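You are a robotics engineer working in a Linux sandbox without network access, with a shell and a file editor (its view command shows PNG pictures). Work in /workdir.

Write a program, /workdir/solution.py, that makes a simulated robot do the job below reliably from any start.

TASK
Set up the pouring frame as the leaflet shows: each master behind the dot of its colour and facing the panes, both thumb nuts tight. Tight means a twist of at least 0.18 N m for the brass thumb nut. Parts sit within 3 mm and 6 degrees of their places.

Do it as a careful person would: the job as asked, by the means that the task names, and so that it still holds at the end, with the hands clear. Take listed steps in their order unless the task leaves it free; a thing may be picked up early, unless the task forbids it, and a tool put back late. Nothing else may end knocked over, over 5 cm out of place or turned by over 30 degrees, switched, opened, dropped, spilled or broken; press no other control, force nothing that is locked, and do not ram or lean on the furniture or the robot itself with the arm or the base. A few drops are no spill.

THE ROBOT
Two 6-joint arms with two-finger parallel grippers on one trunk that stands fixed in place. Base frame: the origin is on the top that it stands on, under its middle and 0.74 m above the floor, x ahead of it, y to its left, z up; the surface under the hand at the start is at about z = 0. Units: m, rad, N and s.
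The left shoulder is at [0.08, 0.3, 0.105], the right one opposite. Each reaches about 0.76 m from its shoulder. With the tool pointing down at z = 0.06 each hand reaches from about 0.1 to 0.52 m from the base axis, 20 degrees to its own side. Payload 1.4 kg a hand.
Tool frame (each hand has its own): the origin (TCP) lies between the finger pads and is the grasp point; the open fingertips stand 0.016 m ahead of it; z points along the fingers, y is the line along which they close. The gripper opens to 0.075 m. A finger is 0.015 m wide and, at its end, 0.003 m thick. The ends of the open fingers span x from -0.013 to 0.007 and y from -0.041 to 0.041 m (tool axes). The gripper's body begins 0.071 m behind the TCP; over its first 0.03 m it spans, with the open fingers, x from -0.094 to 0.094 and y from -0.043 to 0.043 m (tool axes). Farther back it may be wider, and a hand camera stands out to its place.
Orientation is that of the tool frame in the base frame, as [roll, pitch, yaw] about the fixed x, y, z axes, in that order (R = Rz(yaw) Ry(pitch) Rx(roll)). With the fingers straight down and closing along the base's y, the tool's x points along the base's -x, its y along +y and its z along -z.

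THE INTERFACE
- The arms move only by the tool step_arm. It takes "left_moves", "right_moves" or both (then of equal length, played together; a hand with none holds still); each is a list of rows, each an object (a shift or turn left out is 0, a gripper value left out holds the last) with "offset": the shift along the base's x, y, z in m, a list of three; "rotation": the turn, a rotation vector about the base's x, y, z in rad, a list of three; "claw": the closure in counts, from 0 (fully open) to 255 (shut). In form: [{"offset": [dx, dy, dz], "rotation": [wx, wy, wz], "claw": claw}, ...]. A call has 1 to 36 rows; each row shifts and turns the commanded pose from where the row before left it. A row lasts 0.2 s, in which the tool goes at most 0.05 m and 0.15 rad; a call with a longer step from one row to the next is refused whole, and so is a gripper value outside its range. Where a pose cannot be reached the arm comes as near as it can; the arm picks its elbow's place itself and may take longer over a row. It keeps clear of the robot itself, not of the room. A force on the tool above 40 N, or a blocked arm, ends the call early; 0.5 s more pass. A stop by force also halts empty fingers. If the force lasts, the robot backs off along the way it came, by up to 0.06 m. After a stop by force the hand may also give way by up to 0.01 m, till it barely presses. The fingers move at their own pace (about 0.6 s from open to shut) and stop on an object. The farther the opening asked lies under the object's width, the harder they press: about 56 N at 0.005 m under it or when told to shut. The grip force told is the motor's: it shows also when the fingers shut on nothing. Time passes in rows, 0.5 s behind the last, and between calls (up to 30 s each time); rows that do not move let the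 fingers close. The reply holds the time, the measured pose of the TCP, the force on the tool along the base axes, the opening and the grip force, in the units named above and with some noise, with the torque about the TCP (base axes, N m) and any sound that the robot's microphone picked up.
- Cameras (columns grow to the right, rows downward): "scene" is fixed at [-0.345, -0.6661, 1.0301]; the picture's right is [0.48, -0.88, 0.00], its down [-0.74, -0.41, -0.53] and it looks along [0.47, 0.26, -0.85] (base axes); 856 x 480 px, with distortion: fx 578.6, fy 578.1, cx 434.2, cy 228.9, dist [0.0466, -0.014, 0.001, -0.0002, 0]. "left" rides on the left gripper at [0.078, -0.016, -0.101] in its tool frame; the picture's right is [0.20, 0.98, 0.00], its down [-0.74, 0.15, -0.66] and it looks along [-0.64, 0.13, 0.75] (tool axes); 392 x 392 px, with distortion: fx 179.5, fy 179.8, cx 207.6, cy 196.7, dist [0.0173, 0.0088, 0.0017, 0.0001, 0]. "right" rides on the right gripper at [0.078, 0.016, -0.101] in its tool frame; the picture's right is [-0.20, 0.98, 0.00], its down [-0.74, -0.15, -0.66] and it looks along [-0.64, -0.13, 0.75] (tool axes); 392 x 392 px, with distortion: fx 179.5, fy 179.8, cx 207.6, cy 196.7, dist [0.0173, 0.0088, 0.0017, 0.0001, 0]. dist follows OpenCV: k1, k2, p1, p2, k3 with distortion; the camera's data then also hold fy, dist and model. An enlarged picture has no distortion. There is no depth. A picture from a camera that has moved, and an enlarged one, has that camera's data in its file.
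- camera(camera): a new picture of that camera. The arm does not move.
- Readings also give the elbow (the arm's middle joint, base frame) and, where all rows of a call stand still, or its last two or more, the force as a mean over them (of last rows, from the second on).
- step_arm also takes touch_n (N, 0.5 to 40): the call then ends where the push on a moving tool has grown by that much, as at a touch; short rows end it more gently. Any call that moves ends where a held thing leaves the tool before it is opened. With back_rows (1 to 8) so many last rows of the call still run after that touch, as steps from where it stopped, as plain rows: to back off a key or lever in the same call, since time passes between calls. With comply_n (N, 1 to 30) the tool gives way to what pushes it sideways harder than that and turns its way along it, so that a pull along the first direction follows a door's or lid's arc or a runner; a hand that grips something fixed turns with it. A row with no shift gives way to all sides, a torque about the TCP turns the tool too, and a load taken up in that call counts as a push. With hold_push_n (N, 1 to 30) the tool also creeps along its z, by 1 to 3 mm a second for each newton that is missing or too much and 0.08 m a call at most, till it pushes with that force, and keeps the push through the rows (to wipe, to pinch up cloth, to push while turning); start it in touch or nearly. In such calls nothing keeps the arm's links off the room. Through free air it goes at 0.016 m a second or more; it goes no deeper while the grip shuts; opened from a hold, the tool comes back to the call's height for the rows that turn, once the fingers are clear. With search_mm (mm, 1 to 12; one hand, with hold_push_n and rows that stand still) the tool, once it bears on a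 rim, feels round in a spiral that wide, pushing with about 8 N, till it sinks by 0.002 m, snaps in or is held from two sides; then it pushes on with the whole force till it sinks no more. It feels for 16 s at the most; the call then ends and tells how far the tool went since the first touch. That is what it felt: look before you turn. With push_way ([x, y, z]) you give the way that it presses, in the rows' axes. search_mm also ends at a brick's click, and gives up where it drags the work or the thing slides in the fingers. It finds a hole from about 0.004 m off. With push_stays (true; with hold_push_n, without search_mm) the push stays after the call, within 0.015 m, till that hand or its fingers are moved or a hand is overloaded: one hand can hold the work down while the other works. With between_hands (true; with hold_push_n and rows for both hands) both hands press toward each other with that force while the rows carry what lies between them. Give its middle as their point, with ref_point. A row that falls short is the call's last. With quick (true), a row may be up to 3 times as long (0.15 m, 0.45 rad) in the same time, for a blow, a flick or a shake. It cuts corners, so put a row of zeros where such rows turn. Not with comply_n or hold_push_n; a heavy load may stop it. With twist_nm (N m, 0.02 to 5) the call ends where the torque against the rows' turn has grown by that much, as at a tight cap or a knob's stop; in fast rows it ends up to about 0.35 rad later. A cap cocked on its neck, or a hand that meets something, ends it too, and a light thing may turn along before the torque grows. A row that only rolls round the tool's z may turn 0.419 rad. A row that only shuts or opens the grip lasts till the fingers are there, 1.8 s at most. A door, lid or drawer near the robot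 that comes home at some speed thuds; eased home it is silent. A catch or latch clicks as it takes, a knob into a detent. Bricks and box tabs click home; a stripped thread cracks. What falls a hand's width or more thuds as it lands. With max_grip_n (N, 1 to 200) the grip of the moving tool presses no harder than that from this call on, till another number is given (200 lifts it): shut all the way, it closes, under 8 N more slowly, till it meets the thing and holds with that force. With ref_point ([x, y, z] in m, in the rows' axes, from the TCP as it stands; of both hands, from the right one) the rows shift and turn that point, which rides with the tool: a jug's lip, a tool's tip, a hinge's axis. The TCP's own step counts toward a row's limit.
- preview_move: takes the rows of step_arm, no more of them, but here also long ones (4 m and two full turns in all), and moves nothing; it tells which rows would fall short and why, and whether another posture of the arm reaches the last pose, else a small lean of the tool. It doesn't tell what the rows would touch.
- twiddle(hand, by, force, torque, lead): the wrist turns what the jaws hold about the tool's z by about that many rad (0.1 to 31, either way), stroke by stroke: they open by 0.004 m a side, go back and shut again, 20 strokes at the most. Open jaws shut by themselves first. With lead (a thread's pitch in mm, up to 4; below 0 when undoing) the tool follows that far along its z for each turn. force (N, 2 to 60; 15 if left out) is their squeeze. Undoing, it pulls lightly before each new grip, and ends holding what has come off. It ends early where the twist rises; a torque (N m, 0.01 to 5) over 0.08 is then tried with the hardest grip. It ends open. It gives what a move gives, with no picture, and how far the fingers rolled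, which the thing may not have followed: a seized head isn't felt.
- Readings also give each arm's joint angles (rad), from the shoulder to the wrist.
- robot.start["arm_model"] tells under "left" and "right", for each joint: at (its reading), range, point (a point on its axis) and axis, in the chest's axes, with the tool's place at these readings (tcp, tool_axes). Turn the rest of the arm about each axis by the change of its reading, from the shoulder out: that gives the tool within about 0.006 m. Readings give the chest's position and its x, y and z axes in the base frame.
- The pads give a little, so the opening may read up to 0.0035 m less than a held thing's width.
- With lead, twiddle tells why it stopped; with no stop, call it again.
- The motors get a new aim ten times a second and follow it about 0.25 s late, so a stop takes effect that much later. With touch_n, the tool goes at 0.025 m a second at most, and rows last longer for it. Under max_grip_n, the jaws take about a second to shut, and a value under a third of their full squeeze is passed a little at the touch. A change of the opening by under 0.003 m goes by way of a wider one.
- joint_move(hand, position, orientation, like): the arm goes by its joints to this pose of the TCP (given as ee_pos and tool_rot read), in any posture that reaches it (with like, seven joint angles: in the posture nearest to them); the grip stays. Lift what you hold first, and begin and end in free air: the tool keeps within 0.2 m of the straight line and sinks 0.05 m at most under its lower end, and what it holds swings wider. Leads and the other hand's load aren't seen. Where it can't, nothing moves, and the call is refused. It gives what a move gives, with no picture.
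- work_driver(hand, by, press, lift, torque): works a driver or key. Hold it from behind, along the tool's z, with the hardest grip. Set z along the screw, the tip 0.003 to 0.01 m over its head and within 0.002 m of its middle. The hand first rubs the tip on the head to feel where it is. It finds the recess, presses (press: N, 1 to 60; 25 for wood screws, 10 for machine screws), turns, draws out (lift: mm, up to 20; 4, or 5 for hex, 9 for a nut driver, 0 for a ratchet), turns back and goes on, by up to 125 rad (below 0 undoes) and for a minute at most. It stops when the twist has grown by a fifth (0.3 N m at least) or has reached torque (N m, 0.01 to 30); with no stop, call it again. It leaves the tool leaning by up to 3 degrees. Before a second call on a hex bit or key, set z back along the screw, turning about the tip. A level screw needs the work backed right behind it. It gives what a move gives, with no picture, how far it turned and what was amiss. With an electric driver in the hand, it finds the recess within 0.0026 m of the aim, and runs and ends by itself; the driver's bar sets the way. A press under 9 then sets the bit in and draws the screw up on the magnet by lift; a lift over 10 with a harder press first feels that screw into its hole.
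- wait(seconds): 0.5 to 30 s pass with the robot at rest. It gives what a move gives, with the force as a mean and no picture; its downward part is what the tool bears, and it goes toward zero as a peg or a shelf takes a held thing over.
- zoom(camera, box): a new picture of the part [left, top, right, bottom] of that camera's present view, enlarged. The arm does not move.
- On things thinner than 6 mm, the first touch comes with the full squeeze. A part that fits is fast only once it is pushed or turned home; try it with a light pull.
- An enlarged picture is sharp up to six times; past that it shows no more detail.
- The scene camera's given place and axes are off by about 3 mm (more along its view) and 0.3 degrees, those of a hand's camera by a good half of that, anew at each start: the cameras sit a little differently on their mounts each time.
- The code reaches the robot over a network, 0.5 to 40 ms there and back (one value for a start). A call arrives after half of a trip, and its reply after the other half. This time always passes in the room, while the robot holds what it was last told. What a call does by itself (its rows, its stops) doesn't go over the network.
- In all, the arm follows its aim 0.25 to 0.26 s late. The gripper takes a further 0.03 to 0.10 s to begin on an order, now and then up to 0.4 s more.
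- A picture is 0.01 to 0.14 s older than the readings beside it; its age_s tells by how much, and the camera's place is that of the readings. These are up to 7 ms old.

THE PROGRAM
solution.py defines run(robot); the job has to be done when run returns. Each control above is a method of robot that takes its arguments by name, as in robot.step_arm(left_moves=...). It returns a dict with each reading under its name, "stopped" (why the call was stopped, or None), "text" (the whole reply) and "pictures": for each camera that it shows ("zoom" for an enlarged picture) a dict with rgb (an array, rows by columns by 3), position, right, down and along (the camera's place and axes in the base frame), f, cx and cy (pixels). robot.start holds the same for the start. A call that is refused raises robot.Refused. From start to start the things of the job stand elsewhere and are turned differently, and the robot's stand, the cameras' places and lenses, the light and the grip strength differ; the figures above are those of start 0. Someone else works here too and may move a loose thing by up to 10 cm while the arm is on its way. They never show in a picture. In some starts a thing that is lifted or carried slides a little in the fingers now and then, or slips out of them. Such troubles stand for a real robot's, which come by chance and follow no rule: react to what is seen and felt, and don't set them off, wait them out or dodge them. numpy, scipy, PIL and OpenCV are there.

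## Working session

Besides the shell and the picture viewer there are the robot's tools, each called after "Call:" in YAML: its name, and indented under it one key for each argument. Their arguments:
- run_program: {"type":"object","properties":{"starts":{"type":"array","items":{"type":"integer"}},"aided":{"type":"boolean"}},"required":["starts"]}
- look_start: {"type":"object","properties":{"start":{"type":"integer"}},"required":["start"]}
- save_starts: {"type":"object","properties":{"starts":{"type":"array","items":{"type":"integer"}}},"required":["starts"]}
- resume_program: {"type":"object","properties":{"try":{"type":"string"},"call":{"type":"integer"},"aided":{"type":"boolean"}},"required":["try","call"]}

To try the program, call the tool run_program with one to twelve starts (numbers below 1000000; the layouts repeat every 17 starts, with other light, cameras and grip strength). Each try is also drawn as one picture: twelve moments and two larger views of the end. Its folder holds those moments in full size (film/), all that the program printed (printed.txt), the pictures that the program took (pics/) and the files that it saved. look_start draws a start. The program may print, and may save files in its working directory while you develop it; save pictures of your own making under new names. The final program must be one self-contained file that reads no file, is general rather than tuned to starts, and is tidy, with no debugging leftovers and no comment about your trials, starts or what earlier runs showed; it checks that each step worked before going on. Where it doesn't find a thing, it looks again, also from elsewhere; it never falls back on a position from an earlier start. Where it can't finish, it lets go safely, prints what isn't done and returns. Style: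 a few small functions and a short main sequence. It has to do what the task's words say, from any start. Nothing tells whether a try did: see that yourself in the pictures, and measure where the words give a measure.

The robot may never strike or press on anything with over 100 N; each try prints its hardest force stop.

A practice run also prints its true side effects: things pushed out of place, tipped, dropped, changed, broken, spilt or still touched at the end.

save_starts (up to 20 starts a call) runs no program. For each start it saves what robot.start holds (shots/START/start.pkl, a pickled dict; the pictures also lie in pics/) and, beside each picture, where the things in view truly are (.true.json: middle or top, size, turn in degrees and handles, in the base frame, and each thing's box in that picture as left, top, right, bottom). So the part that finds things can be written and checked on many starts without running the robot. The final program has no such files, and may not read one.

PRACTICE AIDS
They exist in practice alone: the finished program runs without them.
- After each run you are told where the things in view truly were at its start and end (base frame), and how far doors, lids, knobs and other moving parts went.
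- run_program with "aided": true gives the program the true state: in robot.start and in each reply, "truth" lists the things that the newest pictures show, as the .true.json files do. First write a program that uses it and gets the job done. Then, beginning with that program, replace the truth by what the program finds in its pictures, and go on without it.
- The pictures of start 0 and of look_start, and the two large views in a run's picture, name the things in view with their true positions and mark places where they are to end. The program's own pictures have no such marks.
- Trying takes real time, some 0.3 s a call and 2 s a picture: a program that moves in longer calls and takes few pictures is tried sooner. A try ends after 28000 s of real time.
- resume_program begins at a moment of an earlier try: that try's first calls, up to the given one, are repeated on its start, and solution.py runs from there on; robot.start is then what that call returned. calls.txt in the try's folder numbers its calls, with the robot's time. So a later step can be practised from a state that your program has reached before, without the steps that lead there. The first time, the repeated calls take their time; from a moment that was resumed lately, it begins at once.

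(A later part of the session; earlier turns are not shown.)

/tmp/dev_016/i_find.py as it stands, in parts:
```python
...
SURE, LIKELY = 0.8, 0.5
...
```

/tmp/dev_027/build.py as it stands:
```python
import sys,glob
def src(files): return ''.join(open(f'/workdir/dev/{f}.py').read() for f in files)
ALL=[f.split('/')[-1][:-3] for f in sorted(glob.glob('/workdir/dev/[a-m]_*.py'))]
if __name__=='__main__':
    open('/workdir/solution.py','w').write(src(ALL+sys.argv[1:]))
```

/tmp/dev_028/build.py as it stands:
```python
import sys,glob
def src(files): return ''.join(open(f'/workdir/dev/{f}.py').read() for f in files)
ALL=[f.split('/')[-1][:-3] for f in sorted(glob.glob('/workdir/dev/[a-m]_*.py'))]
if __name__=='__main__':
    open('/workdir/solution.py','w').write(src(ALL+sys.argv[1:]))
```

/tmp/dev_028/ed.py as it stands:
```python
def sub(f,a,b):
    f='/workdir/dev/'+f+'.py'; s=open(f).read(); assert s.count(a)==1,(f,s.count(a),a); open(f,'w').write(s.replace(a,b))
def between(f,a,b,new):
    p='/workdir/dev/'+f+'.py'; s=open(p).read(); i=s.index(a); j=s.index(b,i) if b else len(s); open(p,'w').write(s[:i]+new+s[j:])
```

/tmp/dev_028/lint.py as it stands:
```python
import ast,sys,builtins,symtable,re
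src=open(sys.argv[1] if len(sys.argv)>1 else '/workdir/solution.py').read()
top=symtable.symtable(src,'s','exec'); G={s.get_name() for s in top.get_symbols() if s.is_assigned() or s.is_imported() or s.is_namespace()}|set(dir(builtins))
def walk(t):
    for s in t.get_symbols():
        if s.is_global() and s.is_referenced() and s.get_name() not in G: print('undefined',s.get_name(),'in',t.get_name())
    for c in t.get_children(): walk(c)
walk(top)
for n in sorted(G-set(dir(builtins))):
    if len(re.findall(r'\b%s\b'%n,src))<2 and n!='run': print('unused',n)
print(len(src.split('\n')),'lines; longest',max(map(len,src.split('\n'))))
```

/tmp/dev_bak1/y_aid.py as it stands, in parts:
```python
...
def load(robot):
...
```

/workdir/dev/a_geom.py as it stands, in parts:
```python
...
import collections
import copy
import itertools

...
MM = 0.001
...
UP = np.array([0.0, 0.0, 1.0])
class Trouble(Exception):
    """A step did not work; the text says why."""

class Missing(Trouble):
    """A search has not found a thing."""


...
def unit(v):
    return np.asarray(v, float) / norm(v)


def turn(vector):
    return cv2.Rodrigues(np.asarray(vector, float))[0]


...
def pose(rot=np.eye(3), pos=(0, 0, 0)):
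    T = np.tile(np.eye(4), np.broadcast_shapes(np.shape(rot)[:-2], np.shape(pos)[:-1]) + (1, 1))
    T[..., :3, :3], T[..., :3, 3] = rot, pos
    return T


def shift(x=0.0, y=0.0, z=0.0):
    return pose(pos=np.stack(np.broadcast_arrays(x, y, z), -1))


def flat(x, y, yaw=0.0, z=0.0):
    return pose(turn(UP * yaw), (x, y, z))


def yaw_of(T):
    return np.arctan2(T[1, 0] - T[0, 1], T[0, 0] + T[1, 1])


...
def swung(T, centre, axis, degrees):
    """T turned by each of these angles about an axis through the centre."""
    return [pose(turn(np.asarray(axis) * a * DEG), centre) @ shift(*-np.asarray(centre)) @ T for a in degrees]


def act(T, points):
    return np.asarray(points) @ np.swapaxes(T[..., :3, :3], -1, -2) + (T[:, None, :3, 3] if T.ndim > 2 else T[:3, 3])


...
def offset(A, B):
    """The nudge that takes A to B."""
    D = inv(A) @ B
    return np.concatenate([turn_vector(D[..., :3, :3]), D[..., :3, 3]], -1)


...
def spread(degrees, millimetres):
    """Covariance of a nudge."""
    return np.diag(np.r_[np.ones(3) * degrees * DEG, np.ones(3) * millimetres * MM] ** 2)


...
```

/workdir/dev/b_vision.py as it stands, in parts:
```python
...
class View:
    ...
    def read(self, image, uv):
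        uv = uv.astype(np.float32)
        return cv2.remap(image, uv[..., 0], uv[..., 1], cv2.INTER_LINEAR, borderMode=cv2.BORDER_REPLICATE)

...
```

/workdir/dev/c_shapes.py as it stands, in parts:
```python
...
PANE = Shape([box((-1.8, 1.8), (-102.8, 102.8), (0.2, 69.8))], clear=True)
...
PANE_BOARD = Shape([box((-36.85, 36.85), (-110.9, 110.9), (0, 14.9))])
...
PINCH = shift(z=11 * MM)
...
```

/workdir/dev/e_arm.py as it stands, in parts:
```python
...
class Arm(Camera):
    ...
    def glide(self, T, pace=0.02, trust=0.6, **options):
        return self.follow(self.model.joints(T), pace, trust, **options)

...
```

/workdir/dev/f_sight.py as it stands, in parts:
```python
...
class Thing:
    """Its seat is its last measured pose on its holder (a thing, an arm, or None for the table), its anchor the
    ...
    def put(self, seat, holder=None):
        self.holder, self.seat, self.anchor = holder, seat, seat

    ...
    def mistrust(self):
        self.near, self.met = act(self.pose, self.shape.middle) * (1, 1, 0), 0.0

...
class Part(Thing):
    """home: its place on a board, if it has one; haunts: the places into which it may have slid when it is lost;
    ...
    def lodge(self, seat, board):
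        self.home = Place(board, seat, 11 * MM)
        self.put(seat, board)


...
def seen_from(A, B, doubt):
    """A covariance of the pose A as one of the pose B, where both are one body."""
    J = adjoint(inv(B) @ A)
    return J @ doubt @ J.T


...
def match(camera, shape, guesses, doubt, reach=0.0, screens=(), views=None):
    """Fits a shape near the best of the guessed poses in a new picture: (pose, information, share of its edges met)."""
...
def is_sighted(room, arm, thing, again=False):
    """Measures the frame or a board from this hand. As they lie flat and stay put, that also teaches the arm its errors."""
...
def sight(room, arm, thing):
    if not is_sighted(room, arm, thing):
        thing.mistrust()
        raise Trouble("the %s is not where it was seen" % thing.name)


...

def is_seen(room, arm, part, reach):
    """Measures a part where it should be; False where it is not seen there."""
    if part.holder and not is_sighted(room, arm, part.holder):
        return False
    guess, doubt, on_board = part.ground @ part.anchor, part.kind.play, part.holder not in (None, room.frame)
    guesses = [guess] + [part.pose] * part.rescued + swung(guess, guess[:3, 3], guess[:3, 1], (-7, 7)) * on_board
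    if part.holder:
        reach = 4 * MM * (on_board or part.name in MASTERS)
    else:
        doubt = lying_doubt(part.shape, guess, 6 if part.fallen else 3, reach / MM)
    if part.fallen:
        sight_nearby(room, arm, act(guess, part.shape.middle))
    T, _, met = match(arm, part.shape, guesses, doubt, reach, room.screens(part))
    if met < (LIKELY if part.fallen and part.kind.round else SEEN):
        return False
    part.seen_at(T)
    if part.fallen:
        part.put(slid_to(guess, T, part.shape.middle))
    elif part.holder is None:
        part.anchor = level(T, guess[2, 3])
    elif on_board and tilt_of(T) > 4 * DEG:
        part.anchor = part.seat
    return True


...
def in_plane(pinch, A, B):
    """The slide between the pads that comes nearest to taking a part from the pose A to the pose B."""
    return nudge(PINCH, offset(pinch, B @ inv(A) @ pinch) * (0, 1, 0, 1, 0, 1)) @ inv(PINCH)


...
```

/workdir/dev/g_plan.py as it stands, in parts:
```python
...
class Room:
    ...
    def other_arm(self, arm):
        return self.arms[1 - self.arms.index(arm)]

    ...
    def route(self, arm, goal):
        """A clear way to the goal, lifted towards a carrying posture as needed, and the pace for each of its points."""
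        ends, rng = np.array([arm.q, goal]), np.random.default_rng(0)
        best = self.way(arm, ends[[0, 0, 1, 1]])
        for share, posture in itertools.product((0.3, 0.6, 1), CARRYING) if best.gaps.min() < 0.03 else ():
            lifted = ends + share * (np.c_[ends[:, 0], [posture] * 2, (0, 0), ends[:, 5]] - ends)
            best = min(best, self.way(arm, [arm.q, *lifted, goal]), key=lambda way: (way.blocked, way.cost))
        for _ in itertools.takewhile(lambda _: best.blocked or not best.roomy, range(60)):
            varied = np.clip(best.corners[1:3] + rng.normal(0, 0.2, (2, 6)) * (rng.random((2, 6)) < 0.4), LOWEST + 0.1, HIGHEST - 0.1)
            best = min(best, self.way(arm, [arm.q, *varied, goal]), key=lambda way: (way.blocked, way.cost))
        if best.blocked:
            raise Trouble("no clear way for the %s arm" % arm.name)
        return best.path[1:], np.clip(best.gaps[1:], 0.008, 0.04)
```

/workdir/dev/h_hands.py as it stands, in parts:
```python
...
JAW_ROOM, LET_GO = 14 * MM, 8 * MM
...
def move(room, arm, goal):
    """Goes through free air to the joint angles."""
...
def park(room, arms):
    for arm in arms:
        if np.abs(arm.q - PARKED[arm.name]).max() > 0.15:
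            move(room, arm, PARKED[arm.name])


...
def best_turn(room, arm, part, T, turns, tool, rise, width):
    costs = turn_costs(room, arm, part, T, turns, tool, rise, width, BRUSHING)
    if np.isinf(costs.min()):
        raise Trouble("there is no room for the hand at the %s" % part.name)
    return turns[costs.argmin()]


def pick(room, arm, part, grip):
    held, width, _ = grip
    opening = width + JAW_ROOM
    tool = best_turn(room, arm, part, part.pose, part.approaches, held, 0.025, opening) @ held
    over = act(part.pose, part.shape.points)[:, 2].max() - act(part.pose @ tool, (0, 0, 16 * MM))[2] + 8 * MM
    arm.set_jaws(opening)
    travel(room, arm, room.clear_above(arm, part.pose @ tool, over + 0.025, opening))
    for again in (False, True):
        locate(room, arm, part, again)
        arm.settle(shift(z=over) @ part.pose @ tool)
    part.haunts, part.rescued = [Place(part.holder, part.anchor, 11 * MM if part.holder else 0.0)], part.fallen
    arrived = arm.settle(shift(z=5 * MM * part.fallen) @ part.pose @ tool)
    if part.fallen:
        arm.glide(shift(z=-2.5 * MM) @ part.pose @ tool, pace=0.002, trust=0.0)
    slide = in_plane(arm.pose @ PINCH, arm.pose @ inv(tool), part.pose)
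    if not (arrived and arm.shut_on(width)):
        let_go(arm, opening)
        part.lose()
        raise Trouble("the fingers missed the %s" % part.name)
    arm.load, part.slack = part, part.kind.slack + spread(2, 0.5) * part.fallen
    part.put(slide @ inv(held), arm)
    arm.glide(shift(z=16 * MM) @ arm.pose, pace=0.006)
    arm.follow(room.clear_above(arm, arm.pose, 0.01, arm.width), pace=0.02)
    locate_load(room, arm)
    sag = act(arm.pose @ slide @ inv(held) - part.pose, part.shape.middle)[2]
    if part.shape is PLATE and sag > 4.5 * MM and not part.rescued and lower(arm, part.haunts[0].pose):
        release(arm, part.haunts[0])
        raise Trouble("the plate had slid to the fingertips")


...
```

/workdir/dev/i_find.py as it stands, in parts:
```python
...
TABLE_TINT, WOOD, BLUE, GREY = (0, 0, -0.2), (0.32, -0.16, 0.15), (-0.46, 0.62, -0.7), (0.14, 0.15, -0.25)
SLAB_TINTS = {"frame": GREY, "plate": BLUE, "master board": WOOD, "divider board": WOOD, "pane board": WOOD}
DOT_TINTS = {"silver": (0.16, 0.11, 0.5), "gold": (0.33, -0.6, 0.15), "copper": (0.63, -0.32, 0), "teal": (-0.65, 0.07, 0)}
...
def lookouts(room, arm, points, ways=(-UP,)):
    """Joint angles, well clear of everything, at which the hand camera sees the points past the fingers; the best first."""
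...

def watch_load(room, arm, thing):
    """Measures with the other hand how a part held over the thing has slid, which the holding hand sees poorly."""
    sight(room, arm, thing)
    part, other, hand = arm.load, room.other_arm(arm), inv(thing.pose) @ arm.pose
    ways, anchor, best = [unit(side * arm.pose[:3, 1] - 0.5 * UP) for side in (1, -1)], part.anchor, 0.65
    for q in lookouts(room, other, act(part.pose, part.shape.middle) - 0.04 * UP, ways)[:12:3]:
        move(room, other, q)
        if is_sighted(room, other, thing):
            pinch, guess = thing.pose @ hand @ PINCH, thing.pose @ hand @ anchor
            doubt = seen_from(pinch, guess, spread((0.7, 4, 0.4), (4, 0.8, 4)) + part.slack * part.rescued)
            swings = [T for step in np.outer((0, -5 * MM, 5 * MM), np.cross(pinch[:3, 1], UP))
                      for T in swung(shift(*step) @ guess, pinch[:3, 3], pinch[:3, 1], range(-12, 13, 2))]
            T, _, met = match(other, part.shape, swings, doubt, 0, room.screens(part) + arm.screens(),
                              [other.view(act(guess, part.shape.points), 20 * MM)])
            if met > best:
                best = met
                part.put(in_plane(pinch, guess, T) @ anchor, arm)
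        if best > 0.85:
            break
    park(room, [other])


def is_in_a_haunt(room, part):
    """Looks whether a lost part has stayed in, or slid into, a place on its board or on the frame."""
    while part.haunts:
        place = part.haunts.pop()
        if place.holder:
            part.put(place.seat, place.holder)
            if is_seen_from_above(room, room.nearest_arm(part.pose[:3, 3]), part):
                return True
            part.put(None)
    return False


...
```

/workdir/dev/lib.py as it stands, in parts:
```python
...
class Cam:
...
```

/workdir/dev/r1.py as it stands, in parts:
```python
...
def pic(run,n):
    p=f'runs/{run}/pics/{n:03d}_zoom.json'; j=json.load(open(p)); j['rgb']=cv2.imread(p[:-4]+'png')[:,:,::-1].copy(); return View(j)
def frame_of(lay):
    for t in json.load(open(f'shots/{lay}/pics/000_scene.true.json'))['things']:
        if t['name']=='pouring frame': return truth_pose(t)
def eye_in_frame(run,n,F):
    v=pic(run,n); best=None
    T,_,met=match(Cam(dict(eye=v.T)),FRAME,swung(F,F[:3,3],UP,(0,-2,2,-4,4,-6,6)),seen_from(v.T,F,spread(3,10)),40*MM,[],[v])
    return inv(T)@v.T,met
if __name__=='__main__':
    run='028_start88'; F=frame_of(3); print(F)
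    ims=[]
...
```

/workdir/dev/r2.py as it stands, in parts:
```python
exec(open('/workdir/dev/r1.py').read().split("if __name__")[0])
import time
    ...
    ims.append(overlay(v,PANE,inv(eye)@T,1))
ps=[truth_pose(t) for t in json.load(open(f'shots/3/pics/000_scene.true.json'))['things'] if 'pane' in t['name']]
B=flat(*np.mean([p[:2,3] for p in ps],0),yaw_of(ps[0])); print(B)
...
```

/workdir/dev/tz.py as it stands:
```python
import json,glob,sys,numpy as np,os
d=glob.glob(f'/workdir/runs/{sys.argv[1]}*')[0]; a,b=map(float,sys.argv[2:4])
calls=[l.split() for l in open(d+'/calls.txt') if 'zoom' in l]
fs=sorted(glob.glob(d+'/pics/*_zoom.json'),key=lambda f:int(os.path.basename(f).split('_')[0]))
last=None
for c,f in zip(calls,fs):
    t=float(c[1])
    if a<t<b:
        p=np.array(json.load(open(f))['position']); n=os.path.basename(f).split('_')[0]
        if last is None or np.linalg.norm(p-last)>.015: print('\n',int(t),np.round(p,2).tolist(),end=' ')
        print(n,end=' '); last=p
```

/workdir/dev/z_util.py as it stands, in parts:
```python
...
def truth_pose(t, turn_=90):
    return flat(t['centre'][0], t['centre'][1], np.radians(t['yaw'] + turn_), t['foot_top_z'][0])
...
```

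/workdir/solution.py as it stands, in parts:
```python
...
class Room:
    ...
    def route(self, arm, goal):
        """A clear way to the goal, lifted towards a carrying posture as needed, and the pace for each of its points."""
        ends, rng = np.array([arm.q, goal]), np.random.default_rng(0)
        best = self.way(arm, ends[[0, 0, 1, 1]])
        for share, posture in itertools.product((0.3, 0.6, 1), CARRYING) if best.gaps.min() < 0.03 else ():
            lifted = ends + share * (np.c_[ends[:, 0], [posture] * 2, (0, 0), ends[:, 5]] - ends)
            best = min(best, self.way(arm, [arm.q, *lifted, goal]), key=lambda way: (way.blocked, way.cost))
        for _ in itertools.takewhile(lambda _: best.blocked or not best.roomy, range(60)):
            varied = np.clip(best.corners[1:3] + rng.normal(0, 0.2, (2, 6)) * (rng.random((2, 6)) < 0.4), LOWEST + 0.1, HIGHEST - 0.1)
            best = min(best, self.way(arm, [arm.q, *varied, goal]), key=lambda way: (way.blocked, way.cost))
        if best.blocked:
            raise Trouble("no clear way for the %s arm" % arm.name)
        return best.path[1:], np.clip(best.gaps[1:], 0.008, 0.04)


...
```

View /workdir/dev/v/a.jpg

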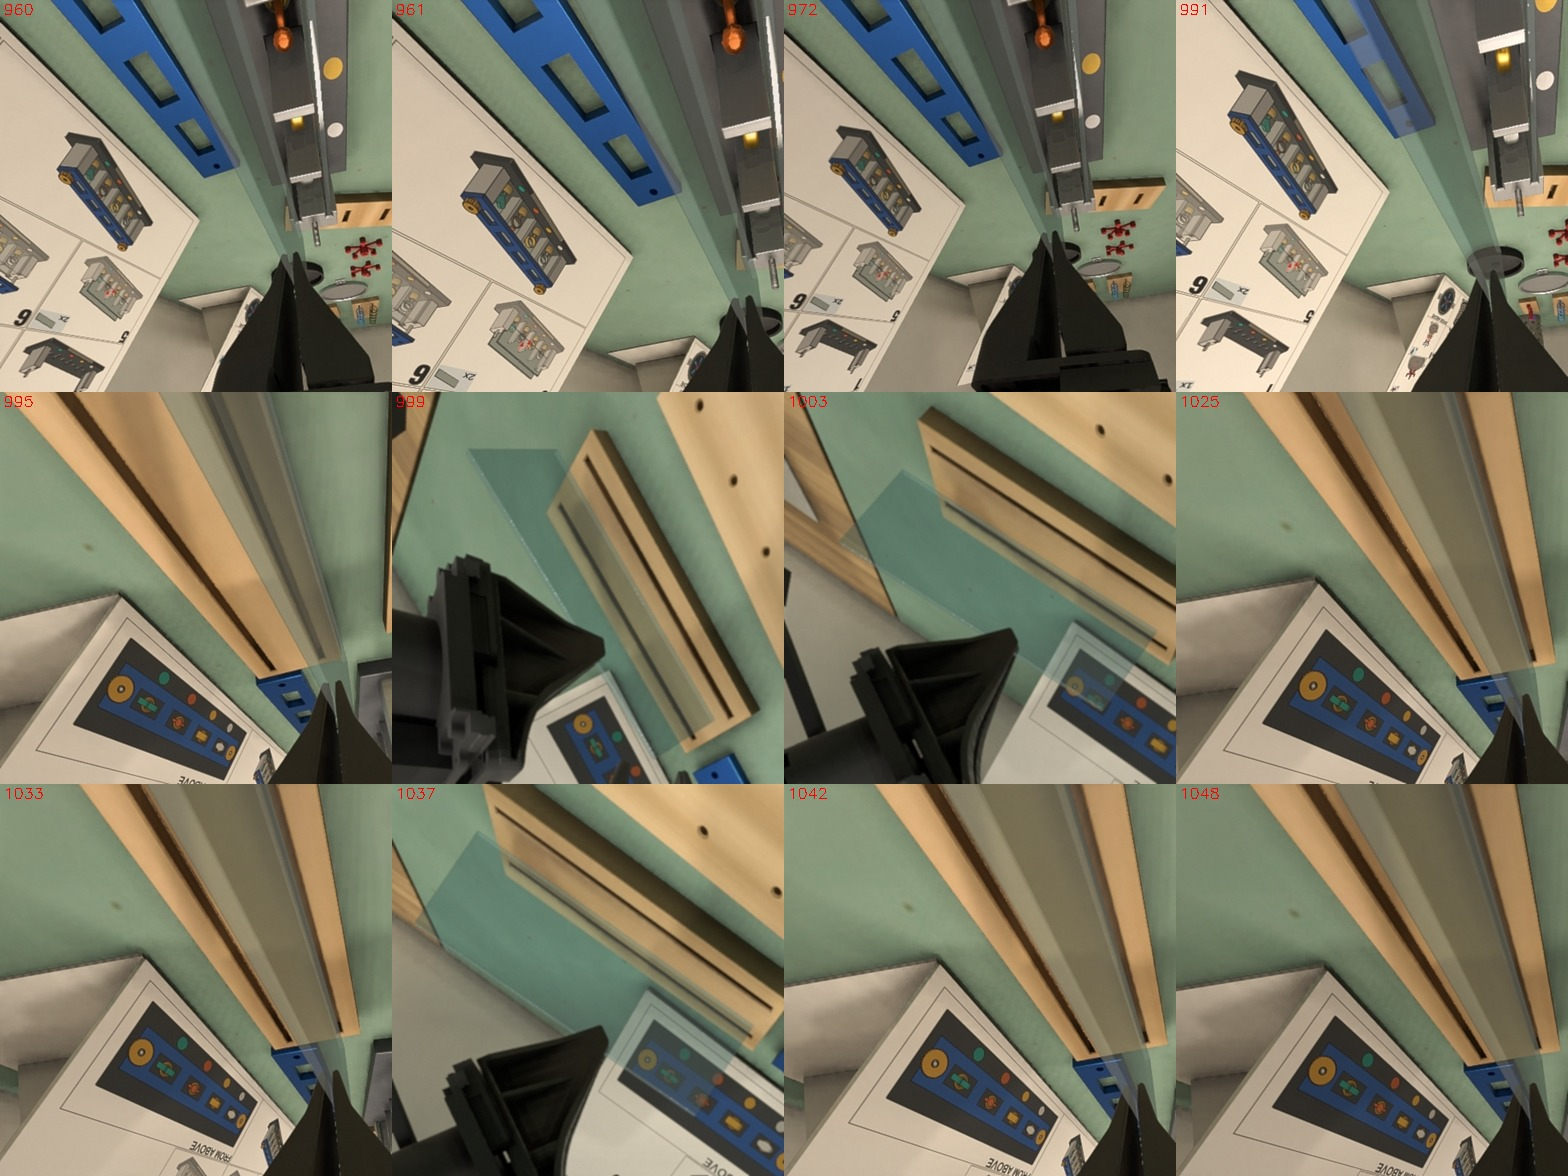

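```bash
cd /workdir; (timeout 200 python3 dev/fake.py 026_start76 8 25 > /tmp/f1.txt 2>&1 &  timeout 200 python3 dev/fake.py 42 59 93 > /tmp/f2.txt 2>&1 & wait); cat /tmp/f1.txt /tmp/f2.txt; nproc; python3 dev/tz.py 028_start93 900 2000;  tail -50 runs/028_start93/calls.txt | tr '\n' ';'
```

```text
026_start76 fo:L0 fo:L0 fo:L14 fo:L14 si:L29 go:L7 co:R29 te:R15 di:L7 di:L7 di:L0 pa:L29 pa:R37 pl:L7 nu:R22 nu:L22 L0x13 L7x13 22s
8 fo:L0 fo:L7 fo:L14 fo:L14 si:L29 go:L7 co:R29 te:R15 di:L7 di:L7 di:L7 pa:L37 pa:R37 pl:L15 nu:R22 RELAY0 nu:R0 nu:L15 L7x13 L0x13 26s
25 fo:L0 fo:L7 fo:L14 fo:L14 si:L29 go:L7 co:R29 te:R15 di:L7 di:L7 di:L0 pa:L37 pa:R37 pl:L0 nu:L7 nu:R22 L7x13 L0x13 22s
42 fo:L7 fo:L7 fo:L14 fo:L14 si:R45 go:L7 co:R29 te:R15 di:L7 di:L7 di:L7 pa:L37 pa:R37 pl:L15 nu:R22 nu:L29 L7x13 L0x13 24s
59 fo:L0 fo:L7 fo:L14 fo:L14 si:L7 go:L7 co:L29 te:R15 di:L7 di:L7 di:L0 pa:L22 pa:L37 pl:L7 nu:L7 nu:R22 L7x13 L0x13 24s
93 fo:L7 fo:L14 fo:L7 fo:L14 si:R45 go:L7 co:R29 te:R15 di:L15 di:L7 di:L7 pa:L37 pa:R37 pl:L15 nu:R22 RELAY0 nu:R0 nu:L15 L15x10 L0x13 23s
2

 909 [0.33, 0.32, 0.23] 680 681 693 694 
 935 [0.33, 0.32, 0.17] 711 712 
 960 [0.41, -0.29, 0.16] 718 
 961 [0.41, -0.29, 0.13] 720 
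 966 [0.41, -0.29, 0.15] 727 
 971 [0.28, 0.03, 0.25] 729 
 987 [0.06, 0.2, 0.31] 732 733 
 990 [0.07, 0.22, 0.29] 735 736 
 993 [0.07, 0.22, 0.34] 738 739 
 998 [0.12, 0.17, 0.42] 741 742 
 1011 [0.28, 0.03, 0.25] 745 746 
 1014 [0.28, 0.03, 0.21] 750 751 765 
 1033 [0.41, -0.29, 0.15] 769 
 1045 [0.12, -0.12, 0.2] 772 773 
 1048 [0.11, -0.05, 0.29] 775 776 
 1050 [0.22, -0.11, 0.31] 778 779 
 1053 [0.21, -0.1, 0.3] 781 782 
 1063 [0.41, -0.29, 0.15] 785 786 789 790 720 1044.9 s step_arm;721 1045.0 s zoom;722 1045.2 s zoom;723 1048.4 s step_arm;724 1048.4 s zoom;725 1048.6 s zoom;726 1050.8 s step_arm;727 1050.8 s zoom;728 1051.0 s zoom;729 1053.0 s step_arm;730 1053.0 s zoom;731 1053.2 s zoom;732 1061.6 s step_arm;733 1062.9 s step_arm;734 1063.0 s zoom;735 1063.1 s zoom;736 1063.9 s step_arm;737 1064.6 s step_arm;738 1064.7 s zoom;739 1064.8 s zoom;740 1065.6 s step_arm;741 1066.4 s step_arm;742 1067.1 s step_arm;743 1067.8 s step_arm;744 1068.6 s step_arm;745 1069.3 s step_arm;746 1070.0 s step_arm;747 1070.8 s step_arm;748 1072.1 s step_arm;749 1073.2 s step_arm;750 1076.6 s step_arm;751 1082.5 s step_arm;752 1083.5 s step_arm;753 1085.3 s step_arm;754 1086.1 s step_arm;755 1086.8 s step_arm;756 1087.6 s step_arm;757 1088.3 s step_arm;758 1089.2 s step_arm;759 1089.9 s step_arm;760 1090.7 s step_arm;761 1091.4 s step_arm;762 1092.2 s step_arm;763 1093.0 s step_arm;764 1093.8 s step_arm;765 1094.6 s step_arm;766 1095.4 s step_arm;767 1096.2 s step_arm;768 1104.1 s step_arm;769 1107.6 s step_arm;
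```

```bash
cd /workdir; sed -n 1,40p dev/a_geom.py; cat > /tmp/e1.py <<'E'
import sys; sys.path.insert(0,'/workdir/dev')
from ed import *
sub('h_hands','''    opening = width + JAW_ROOM
    tool = best_turn(''','''    opening, part.seat = width + JAW_ROOM, part.anchor
    tool = best_turn(''')
sub('g_plan','raise Trouble("no clear way','raise Blocked("no clear way')
sub('a_geom','class Missing(Trouble):','''class Blocked(Trouble):
    """An arm has no clear way to its goal."""


class Missing(Trouble):''')
sub('a_geom','import copy\n','import contextlib\nimport copy\n')
sub('f_sight','''    if not is_sighted(room, arm, thing):
        thing.mistrust()
        raise Trouble("the %s is not where it was seen" % thing.name)
''','''    """Measures the frame or a board under the hand, if need be from a little higher."""
    for _ in range(3):
        if is_sighted(room, arm, thing):
            return
        arm.glide(shift(z=10 * MM) @ arm.pose, pace=0.006)
    thing.mistrust()
    raise Trouble("the %s is not where it was seen" % thing.name)
''')
sub('f_sight','''def is_seen(room, arm, part, reach):''','''def perches(pane):
    """The poses of a pane that has dropped into its slot: right down, or with one end up on the board."""
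    slot, half = pane.ground @ shift(pane.anchor[0, 3], 0, pane.home.seat[2, 3]), PANE.points[:, 1].max()
    poses = [slot @ shift(y=side * (along - half)) @ pose(turn([side * 10 * MM / (2 * half - along), 0, 0])) @ shift(y=side * half)
             for side in (1, -1) for along in np.arange(3, 60, 4) * MM]
    return [U for T in [slot] + poses for U in swung(T, T[:3, 3], T[:3, 1], (0, -4, 4))]


def is_seen(room, arm, part, reach):''')
sub('f_sight','''    T, _, met = match(arm, part.shape, guesses, doubt, reach, room.screens(part))
    if met < (LIKELY''','''    T, _, met = match(arm, part.shape, guesses, doubt, reach, room.screens(part))
    if on_board and part.shape is PANE and met < SURE:
        view = arm.view(act(guess, PANE.points), 40 * MM)
        perch, _, better = match(arm, PANE, perches(part), doubt, 0, room.screens(part), [view])
        if better > max(met + 0.1, LIKELY):
            T, met, part.anchor = perch, better, inv(part.ground) @ perch
    if met < (LIKELY''')
between('i_find','def watch_load(room, arm, thing):','def is_in_a_haunt','''def match_slid(room, arm, pinch, guess):
    """Fits an arm's load, from the other hand, however it has slid between the pads: (pose, share of its edges met)."""
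    part, other = arm.load, room.other_arm(arm)
    screens, views = room.screens(part) + arm.screens(), [other.view(act(guess, part.shape.points), 20 * MM)]
    doubt = seen_from(pinch, guess, spread((0.7, 4, 0.4), (4, 0.8, 4)) + part.slack * part.rescued)
    swings = [T for step in np.outer((0, -5 * MM, 5 * MM), np.cross(pinch[:3, 1], UP))
              for T in swung(shift(*step) @ guess, pinch[:3, 3], pinch[:3, 1], range(-12, 13, 2))]
    T, _, met = match(other, part.shape, swings, doubt, 0, screens, views)
    if part.shape is PANE and met < LIKELY:
        lengthwise = [T @ shift(y=along * MM) for along in range(-40, 41, 4)]
        slid, _, better = match(other, PANE, lengthwise, doubt, 0, screens, views)
        if better > max(met + 0.15, LIKELY):
            return slid, better
    return T, met


def watch_load(room, arm, thing):
    """Measures with the other hand how a part held over the thing has slid, which the holding hand sees poorly."""
    sight(room, arm, thing)
    part, other, hand = arm.load, room.other_arm(arm), inv(thing.pose) @ arm.pose
    ways, anchor, best = [unit(side * arm.pose[:3, 1] - 0.5 * UP) for side in (1, -1)], part.anchor, 0.65
    for q in lookouts(room, other, act(part.pose, part.shape.middle) - 0.04 * UP, ways)[:12:3]:
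        with contextlib.suppress(Blocked):
            move(room, other, q)
        if is_sighted(room, other, thing):
            pinch, guess = thing.pose @ hand @ PINCH, thing.pose @ hand @ anchor
            T, met = match_slid(room, arm, pinch, guess)
            if met > best:
                best = met
                part.put(in_plane(pinch, guess, T) @ anchor, arm)
        if best > 0.85:
            break
    park(room, [other])


''')
E
python3 /tmp/e1.py; cat dev/ed.py; grep -n -A3 "park(room, \[other\])" dev/i_find.py
cat > dev/r3.py <<'E'
exec(open('/workdir/dev/r1.py').read().split("if __name")[0])
import time
run='028_start88'; F=frame_of(3); ims=[]
for n in (1136,1175,1216):
    eye,met=eye_in_frame(run,n-1,F); v=pic(run,n); cam=Cam(dict(eye=eye))
    guess=shift(.0144,0,.086+(.05 if n<1150 else .022)); t0=time.time()
    pinch=guess@shift(0,.025,.062)@flat(0,0,np.pi/2)
    doubt = seen_from(pinch, guess, spread((0.7, 4, 0.4), (4, 0.8, 4)))
    swings = [T for step in np.outer((0, -5 * MM, 5 * MM), np.cross(pinch[:3, 1], UP)) for T in swung(shift(*step) @ guess, pinch[:3, 3], pinch[:3, 1], range(-12, 13, 2))]
    T,_,m=match(cam,PANE,swings,doubt,0,[],[v]); t1=time.time()
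    U,_,b=match(cam,PANE,[T @ shift(y=along * MM) for along in range(-40, 41, 4)],doubt,0,[],[v])
    print(n,round(m,2),dm(offset(guess,T)),round(b,2),dm(offset(guess,U)),t1-t0,time.time()-t1)
ps=[truth_pose(t) for t in json.load(open(f'shots/3/pics/000_scene.true.json'))['things'] if 'pane' in t['name']]
B=flat(*np.mean([p[:2,3] for p in ps],0),yaw_of(ps[0]))
v=pic(run,1096)
T,_,met=match(Cam(dict(eye=v.T)),PANE_BOARD,swung(B,B[:3,3],UP,(0,-2,2,-4,4,-6,6)),seen_from(v.T,B,spread(3,10)),40*MM,[],[v])
eye=inv(T)@v.T
b=Thing('pane board',PANE_BOARD); b.put(np.eye(4)); p=Part('pane'); p.lodge(shift(-.0208,0,.005),b); t0=time.time()
T,_,m=match(Cam(dict(eye=eye)),PANE,perches(p),p.kind.play,0,[(PANE_BOARD,np.eye(4))],[pic(run,1097)]); print(m,dm(offset(p.pose,T)),time.time()-t0)
E
python3 dev/r3.py
```

```text
"""Sets up the pouring frame: formers, masters, dividers, panes, top plate and thumb nuts."""
import collections
import copy
import itertools

import cv2
import numpy as np
from numpy.linalg import inv, norm
from scipy.optimize import least_squares, linear_sum_assignment
from scipy.spatial import ConvexHull
from scipy.spatial.transform import Rotation

MM = 0.001
DEG = np.pi / 180
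UP = np.array([0.0, 0.0, 1.0])


class Trouble(Exception):
    """A step did not work; the text says why."""


class Missing(Trouble):
    """A search has not found a thing."""


# ---------------------------------------------------------------- poses

def unit(v):
    return np.asarray(v, float) / norm(v)


def turn(vector):
    return cv2.Rodrigues(np.asarray(vector, float))[0]


def turn_vector(matrix):
    return Rotation.from_matrix(matrix).as_rotvec()


def pose(rot=np.eye(3), pos=(0, 0, 0)):
def sub(f,a,b):
    f='/workdir/dev/'+f+'.py'; s=open(f).read(); assert s.count(a)==1,(f,s.count(a),a); open(f,'w').write(s.replace(a,b))
def between(f,a,b,new):
    p='/workdir/dev/'+f+'.py'; s=open(p).read(); i=s.index(a); j=s.index(b,i) if b else len(s); open(p,'w').write(s[:i]+new+s[j:])
305:    park(room, [other])
306-
307-
308-def is_in_a_haunt(room, part):
1136 0.35 [-4.74  0.1   0.03 -0.14  0.63  1.57] 0.36 [-4.85  0.15  0.08 -0.19  0.42  1.62] 0.24609851837158203 0.13140630722045898
1175 0.53 [ 4.64 -0.3  -0.05  0.41  0.38  0.31] 0.87 [ 5.04 -0.46  0.43 -0.38 22.72  2.82] 0.24136042594909668 0.1261589527130127
1216 0.53 [ 6.31 -0.5   0.01  0.74 12.01  1.49] 0.88 [ 6.63 -0.67  0.41  0.12 27.93  3.77] 0.2448573112487793 0.1295180320739746
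0.8842760986803992 [ 2.88 -4.63  0.1  -0.06 19.15  5.53] 0.5551118850708008
```

```bash
cd /workdir; python3 - <<'E'
import sys; sys.path.insert(0,'/workdir/dev')
from ed import *
sub('g_plan','np.array([arm.q, goal]), np.random.default_rng(0)','np.array([arm.q, goal]), np.random.default_rng(self.attempt)')
E
(timeout 60 python3 -u dev/fuzz.py 0.05 3 > /tmp/z1.txt 2>&1 & timeout 60 python3 -u dev/fuzz.py 0.05 9 > /tmp/z2.txt 2>&1 & wait); tail -n 8 /tmp/z1.txt /tmp/z2.txt | cut -c1-300; python3 dev/build.py; python3 dev/lint.py; diff /tmp/solution_028.py solution.py | grep -c '^[<>]'
```

```text
==> /tmp/z1.txt <==
--- seed 3
Trying again, as the pane slipped out of the fingers.
The pouring frame is set up.
{'watch_load': 2, 'is_in_a_haunt': 1, 'is_seen_from_above': 1, 'tighten': 2, 'height_error': 2, 'set_down': 1} 12s

==> /tmp/z2.txt <==
--- seed 9
Trying again, as no hand can bring the nut to its place.
Trying again, as no hand can bring the nut to its place.
Trying again, as no hand can bring the nut to its place.
The pouring frame is set up.
{'detour': 4, 'bare_spots': 4, 'tighten': 2, 'height_error': 2, 'set_down': 1} 29s
1935 lines; longest 144
59
```

```bash
cd /workdir; cp solution.py /tmp/solution_029.py; rm -rf /tmp/dev_029; mkdir /tmp/dev_029; cp dev/[a-k]_*.py /tmp/dev_029/; cat dev/fuzz.py | head -60; grep -n -E "open\(|pickle|truth|log\(" solution.py | head
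```

```text
# runs the real control logic against a perfect robot and a dice-throwing matcher, to shake out Python errors
src0=open('/workdir/dev/fake.py').read()
exec(src0.split("def sight(")[0]); exec('def world'+src0.split("def world")[1].split("if __name__")[0])
import traceback,collections
PIC=None; CALLS=collections.Counter()
def zoom(s,camera,box):
    assert box[2]>box[0] and box[3]>box[1] and min(box)>=0, box
    return {'pictures':{'zoom':s.start['pictures'][camera]}}
Fake.zoom=zoom
_sa=Fake.step_arm
def step_arm(s,**k):
    r=_sa(s,**k)
    if 'twist_nm' in k and R.random()<.6: r['stopped']='torque'; 
    for a in ROOM.arms:
        if a.load and R.random()<(P/2 if a.load.name in ('former','gold','copper') else P/12): s.r[a.name+'_gripper_width']=r[a.name+'_gripper_width']=0.
    return r
Fake.step_arm=step_arm
def match(camera,shape,guesses,doubt,reach=0.,screens=(),views=None):
    views=views or [camera.view(act(guesses[0],shape.points),reach+4*MM)]
    assert doubt.shape==(6,6); [s.points for s,T in screens]
    g=guesses[0] if len(guesses)<9 else guesses[len(guesses)//6]
    return nudge(g,R.normal(0,1,6)*np.r_[[.0005]*3,[.0001]*3]), inv(spread(.2,.5)), np.float64(.92 if R.random()>P else R.uniform(.2,.7))
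def scan(room,camera,wanted):
    for t in wanted:
        if not t.sure and R.random()<.6:
            if isinstance(t,Part):
                if not t.kind.rests: continue
                for _ in range(200):
                    p=MIDDLE+R.normal(0,.1,3)*(1,1,0); T=flat(*p[:2],R.uniform(0,7))@t.shape.resting(0,0,0,R.choice([x for x in t.kind.rests if 0<x<110] or [0]))
                    if box_gaps(act(T,t.shape.skin)[None],np.zeros(len(t.shape.skin)),[(o.pose,c) for o in room.others(t) for c in o.shape.boxes]).min()>.015 and norm(p)>.12: break
                t.put(T)
            t.met=.9
def table_tints(view,eye): return np.zeros(view.rgb.shape,np.float32)+np.float32(TABLE_TINT)
def from_above(*a): return np.ones(GROUND.shape[:2],np.float32)
_pick=pick
def pick(room,arm,part,grip): arm.robot.hold=grip[1]; _pick(room,arm,part,grip)
_lower=lower
def lower(*a): return _lower(*a) and R.random()>3*P
_tg=tighten
def tighten(room,nut): room.scene.robot.hold=.026; _tg(room,nut)
def wake(arm): arm.follow(jpath(arm.q,PARKED[arm.name]))
def get_bearings(room): pass
def survey(room): pass
def stroke(arm,nut,tools,pace,twist,_s=stroke): r=_s(arm,nut,tools,pace,twist); return r and .1
for n in 'check_former watch_load examine check_frame is_in_a_haunt detour bare_spots set_down height_error is_seen_from_above find tighten'.split():
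    def wrap(n=n,f=globals()[n]):
        def g(*a,**k): CALLS[n]+=1; return f(*a,**k)
        return g
    globals()[n]=wrap()
Calibration.refit=lambda s: None
_Room=Room
for k in map(int,sys.argv[2:]):
    R=np.random.default_rng(k); P=float(sys.argv[1]); Room=_Room
    robot,ROOM=world([0,1,3,4,5,6,7,8,9,10,11,12,14,15,16][k%15]); Room=lambda r: ROOM
    for n,seats in list(leaflet(ROOM))[:[0,1,5,6,7][k%5]]:
        for p,seat in zip(ROOM.named(n),seats): p.put(seat,ROOM.frame)
    MOVES=4; t=time.time(); print('--- seed',k,flush=True)
    try: run(robot)
    except Exception: traceback.print_exc(limit=-4)
    print(dict(CALLS),'%.0fs'%(time.time()-t),flush=True)
1349:    red, green, blue = np.moveaxis(np.log(rgb.astype(np.float32) + 8), -1, 0)
```

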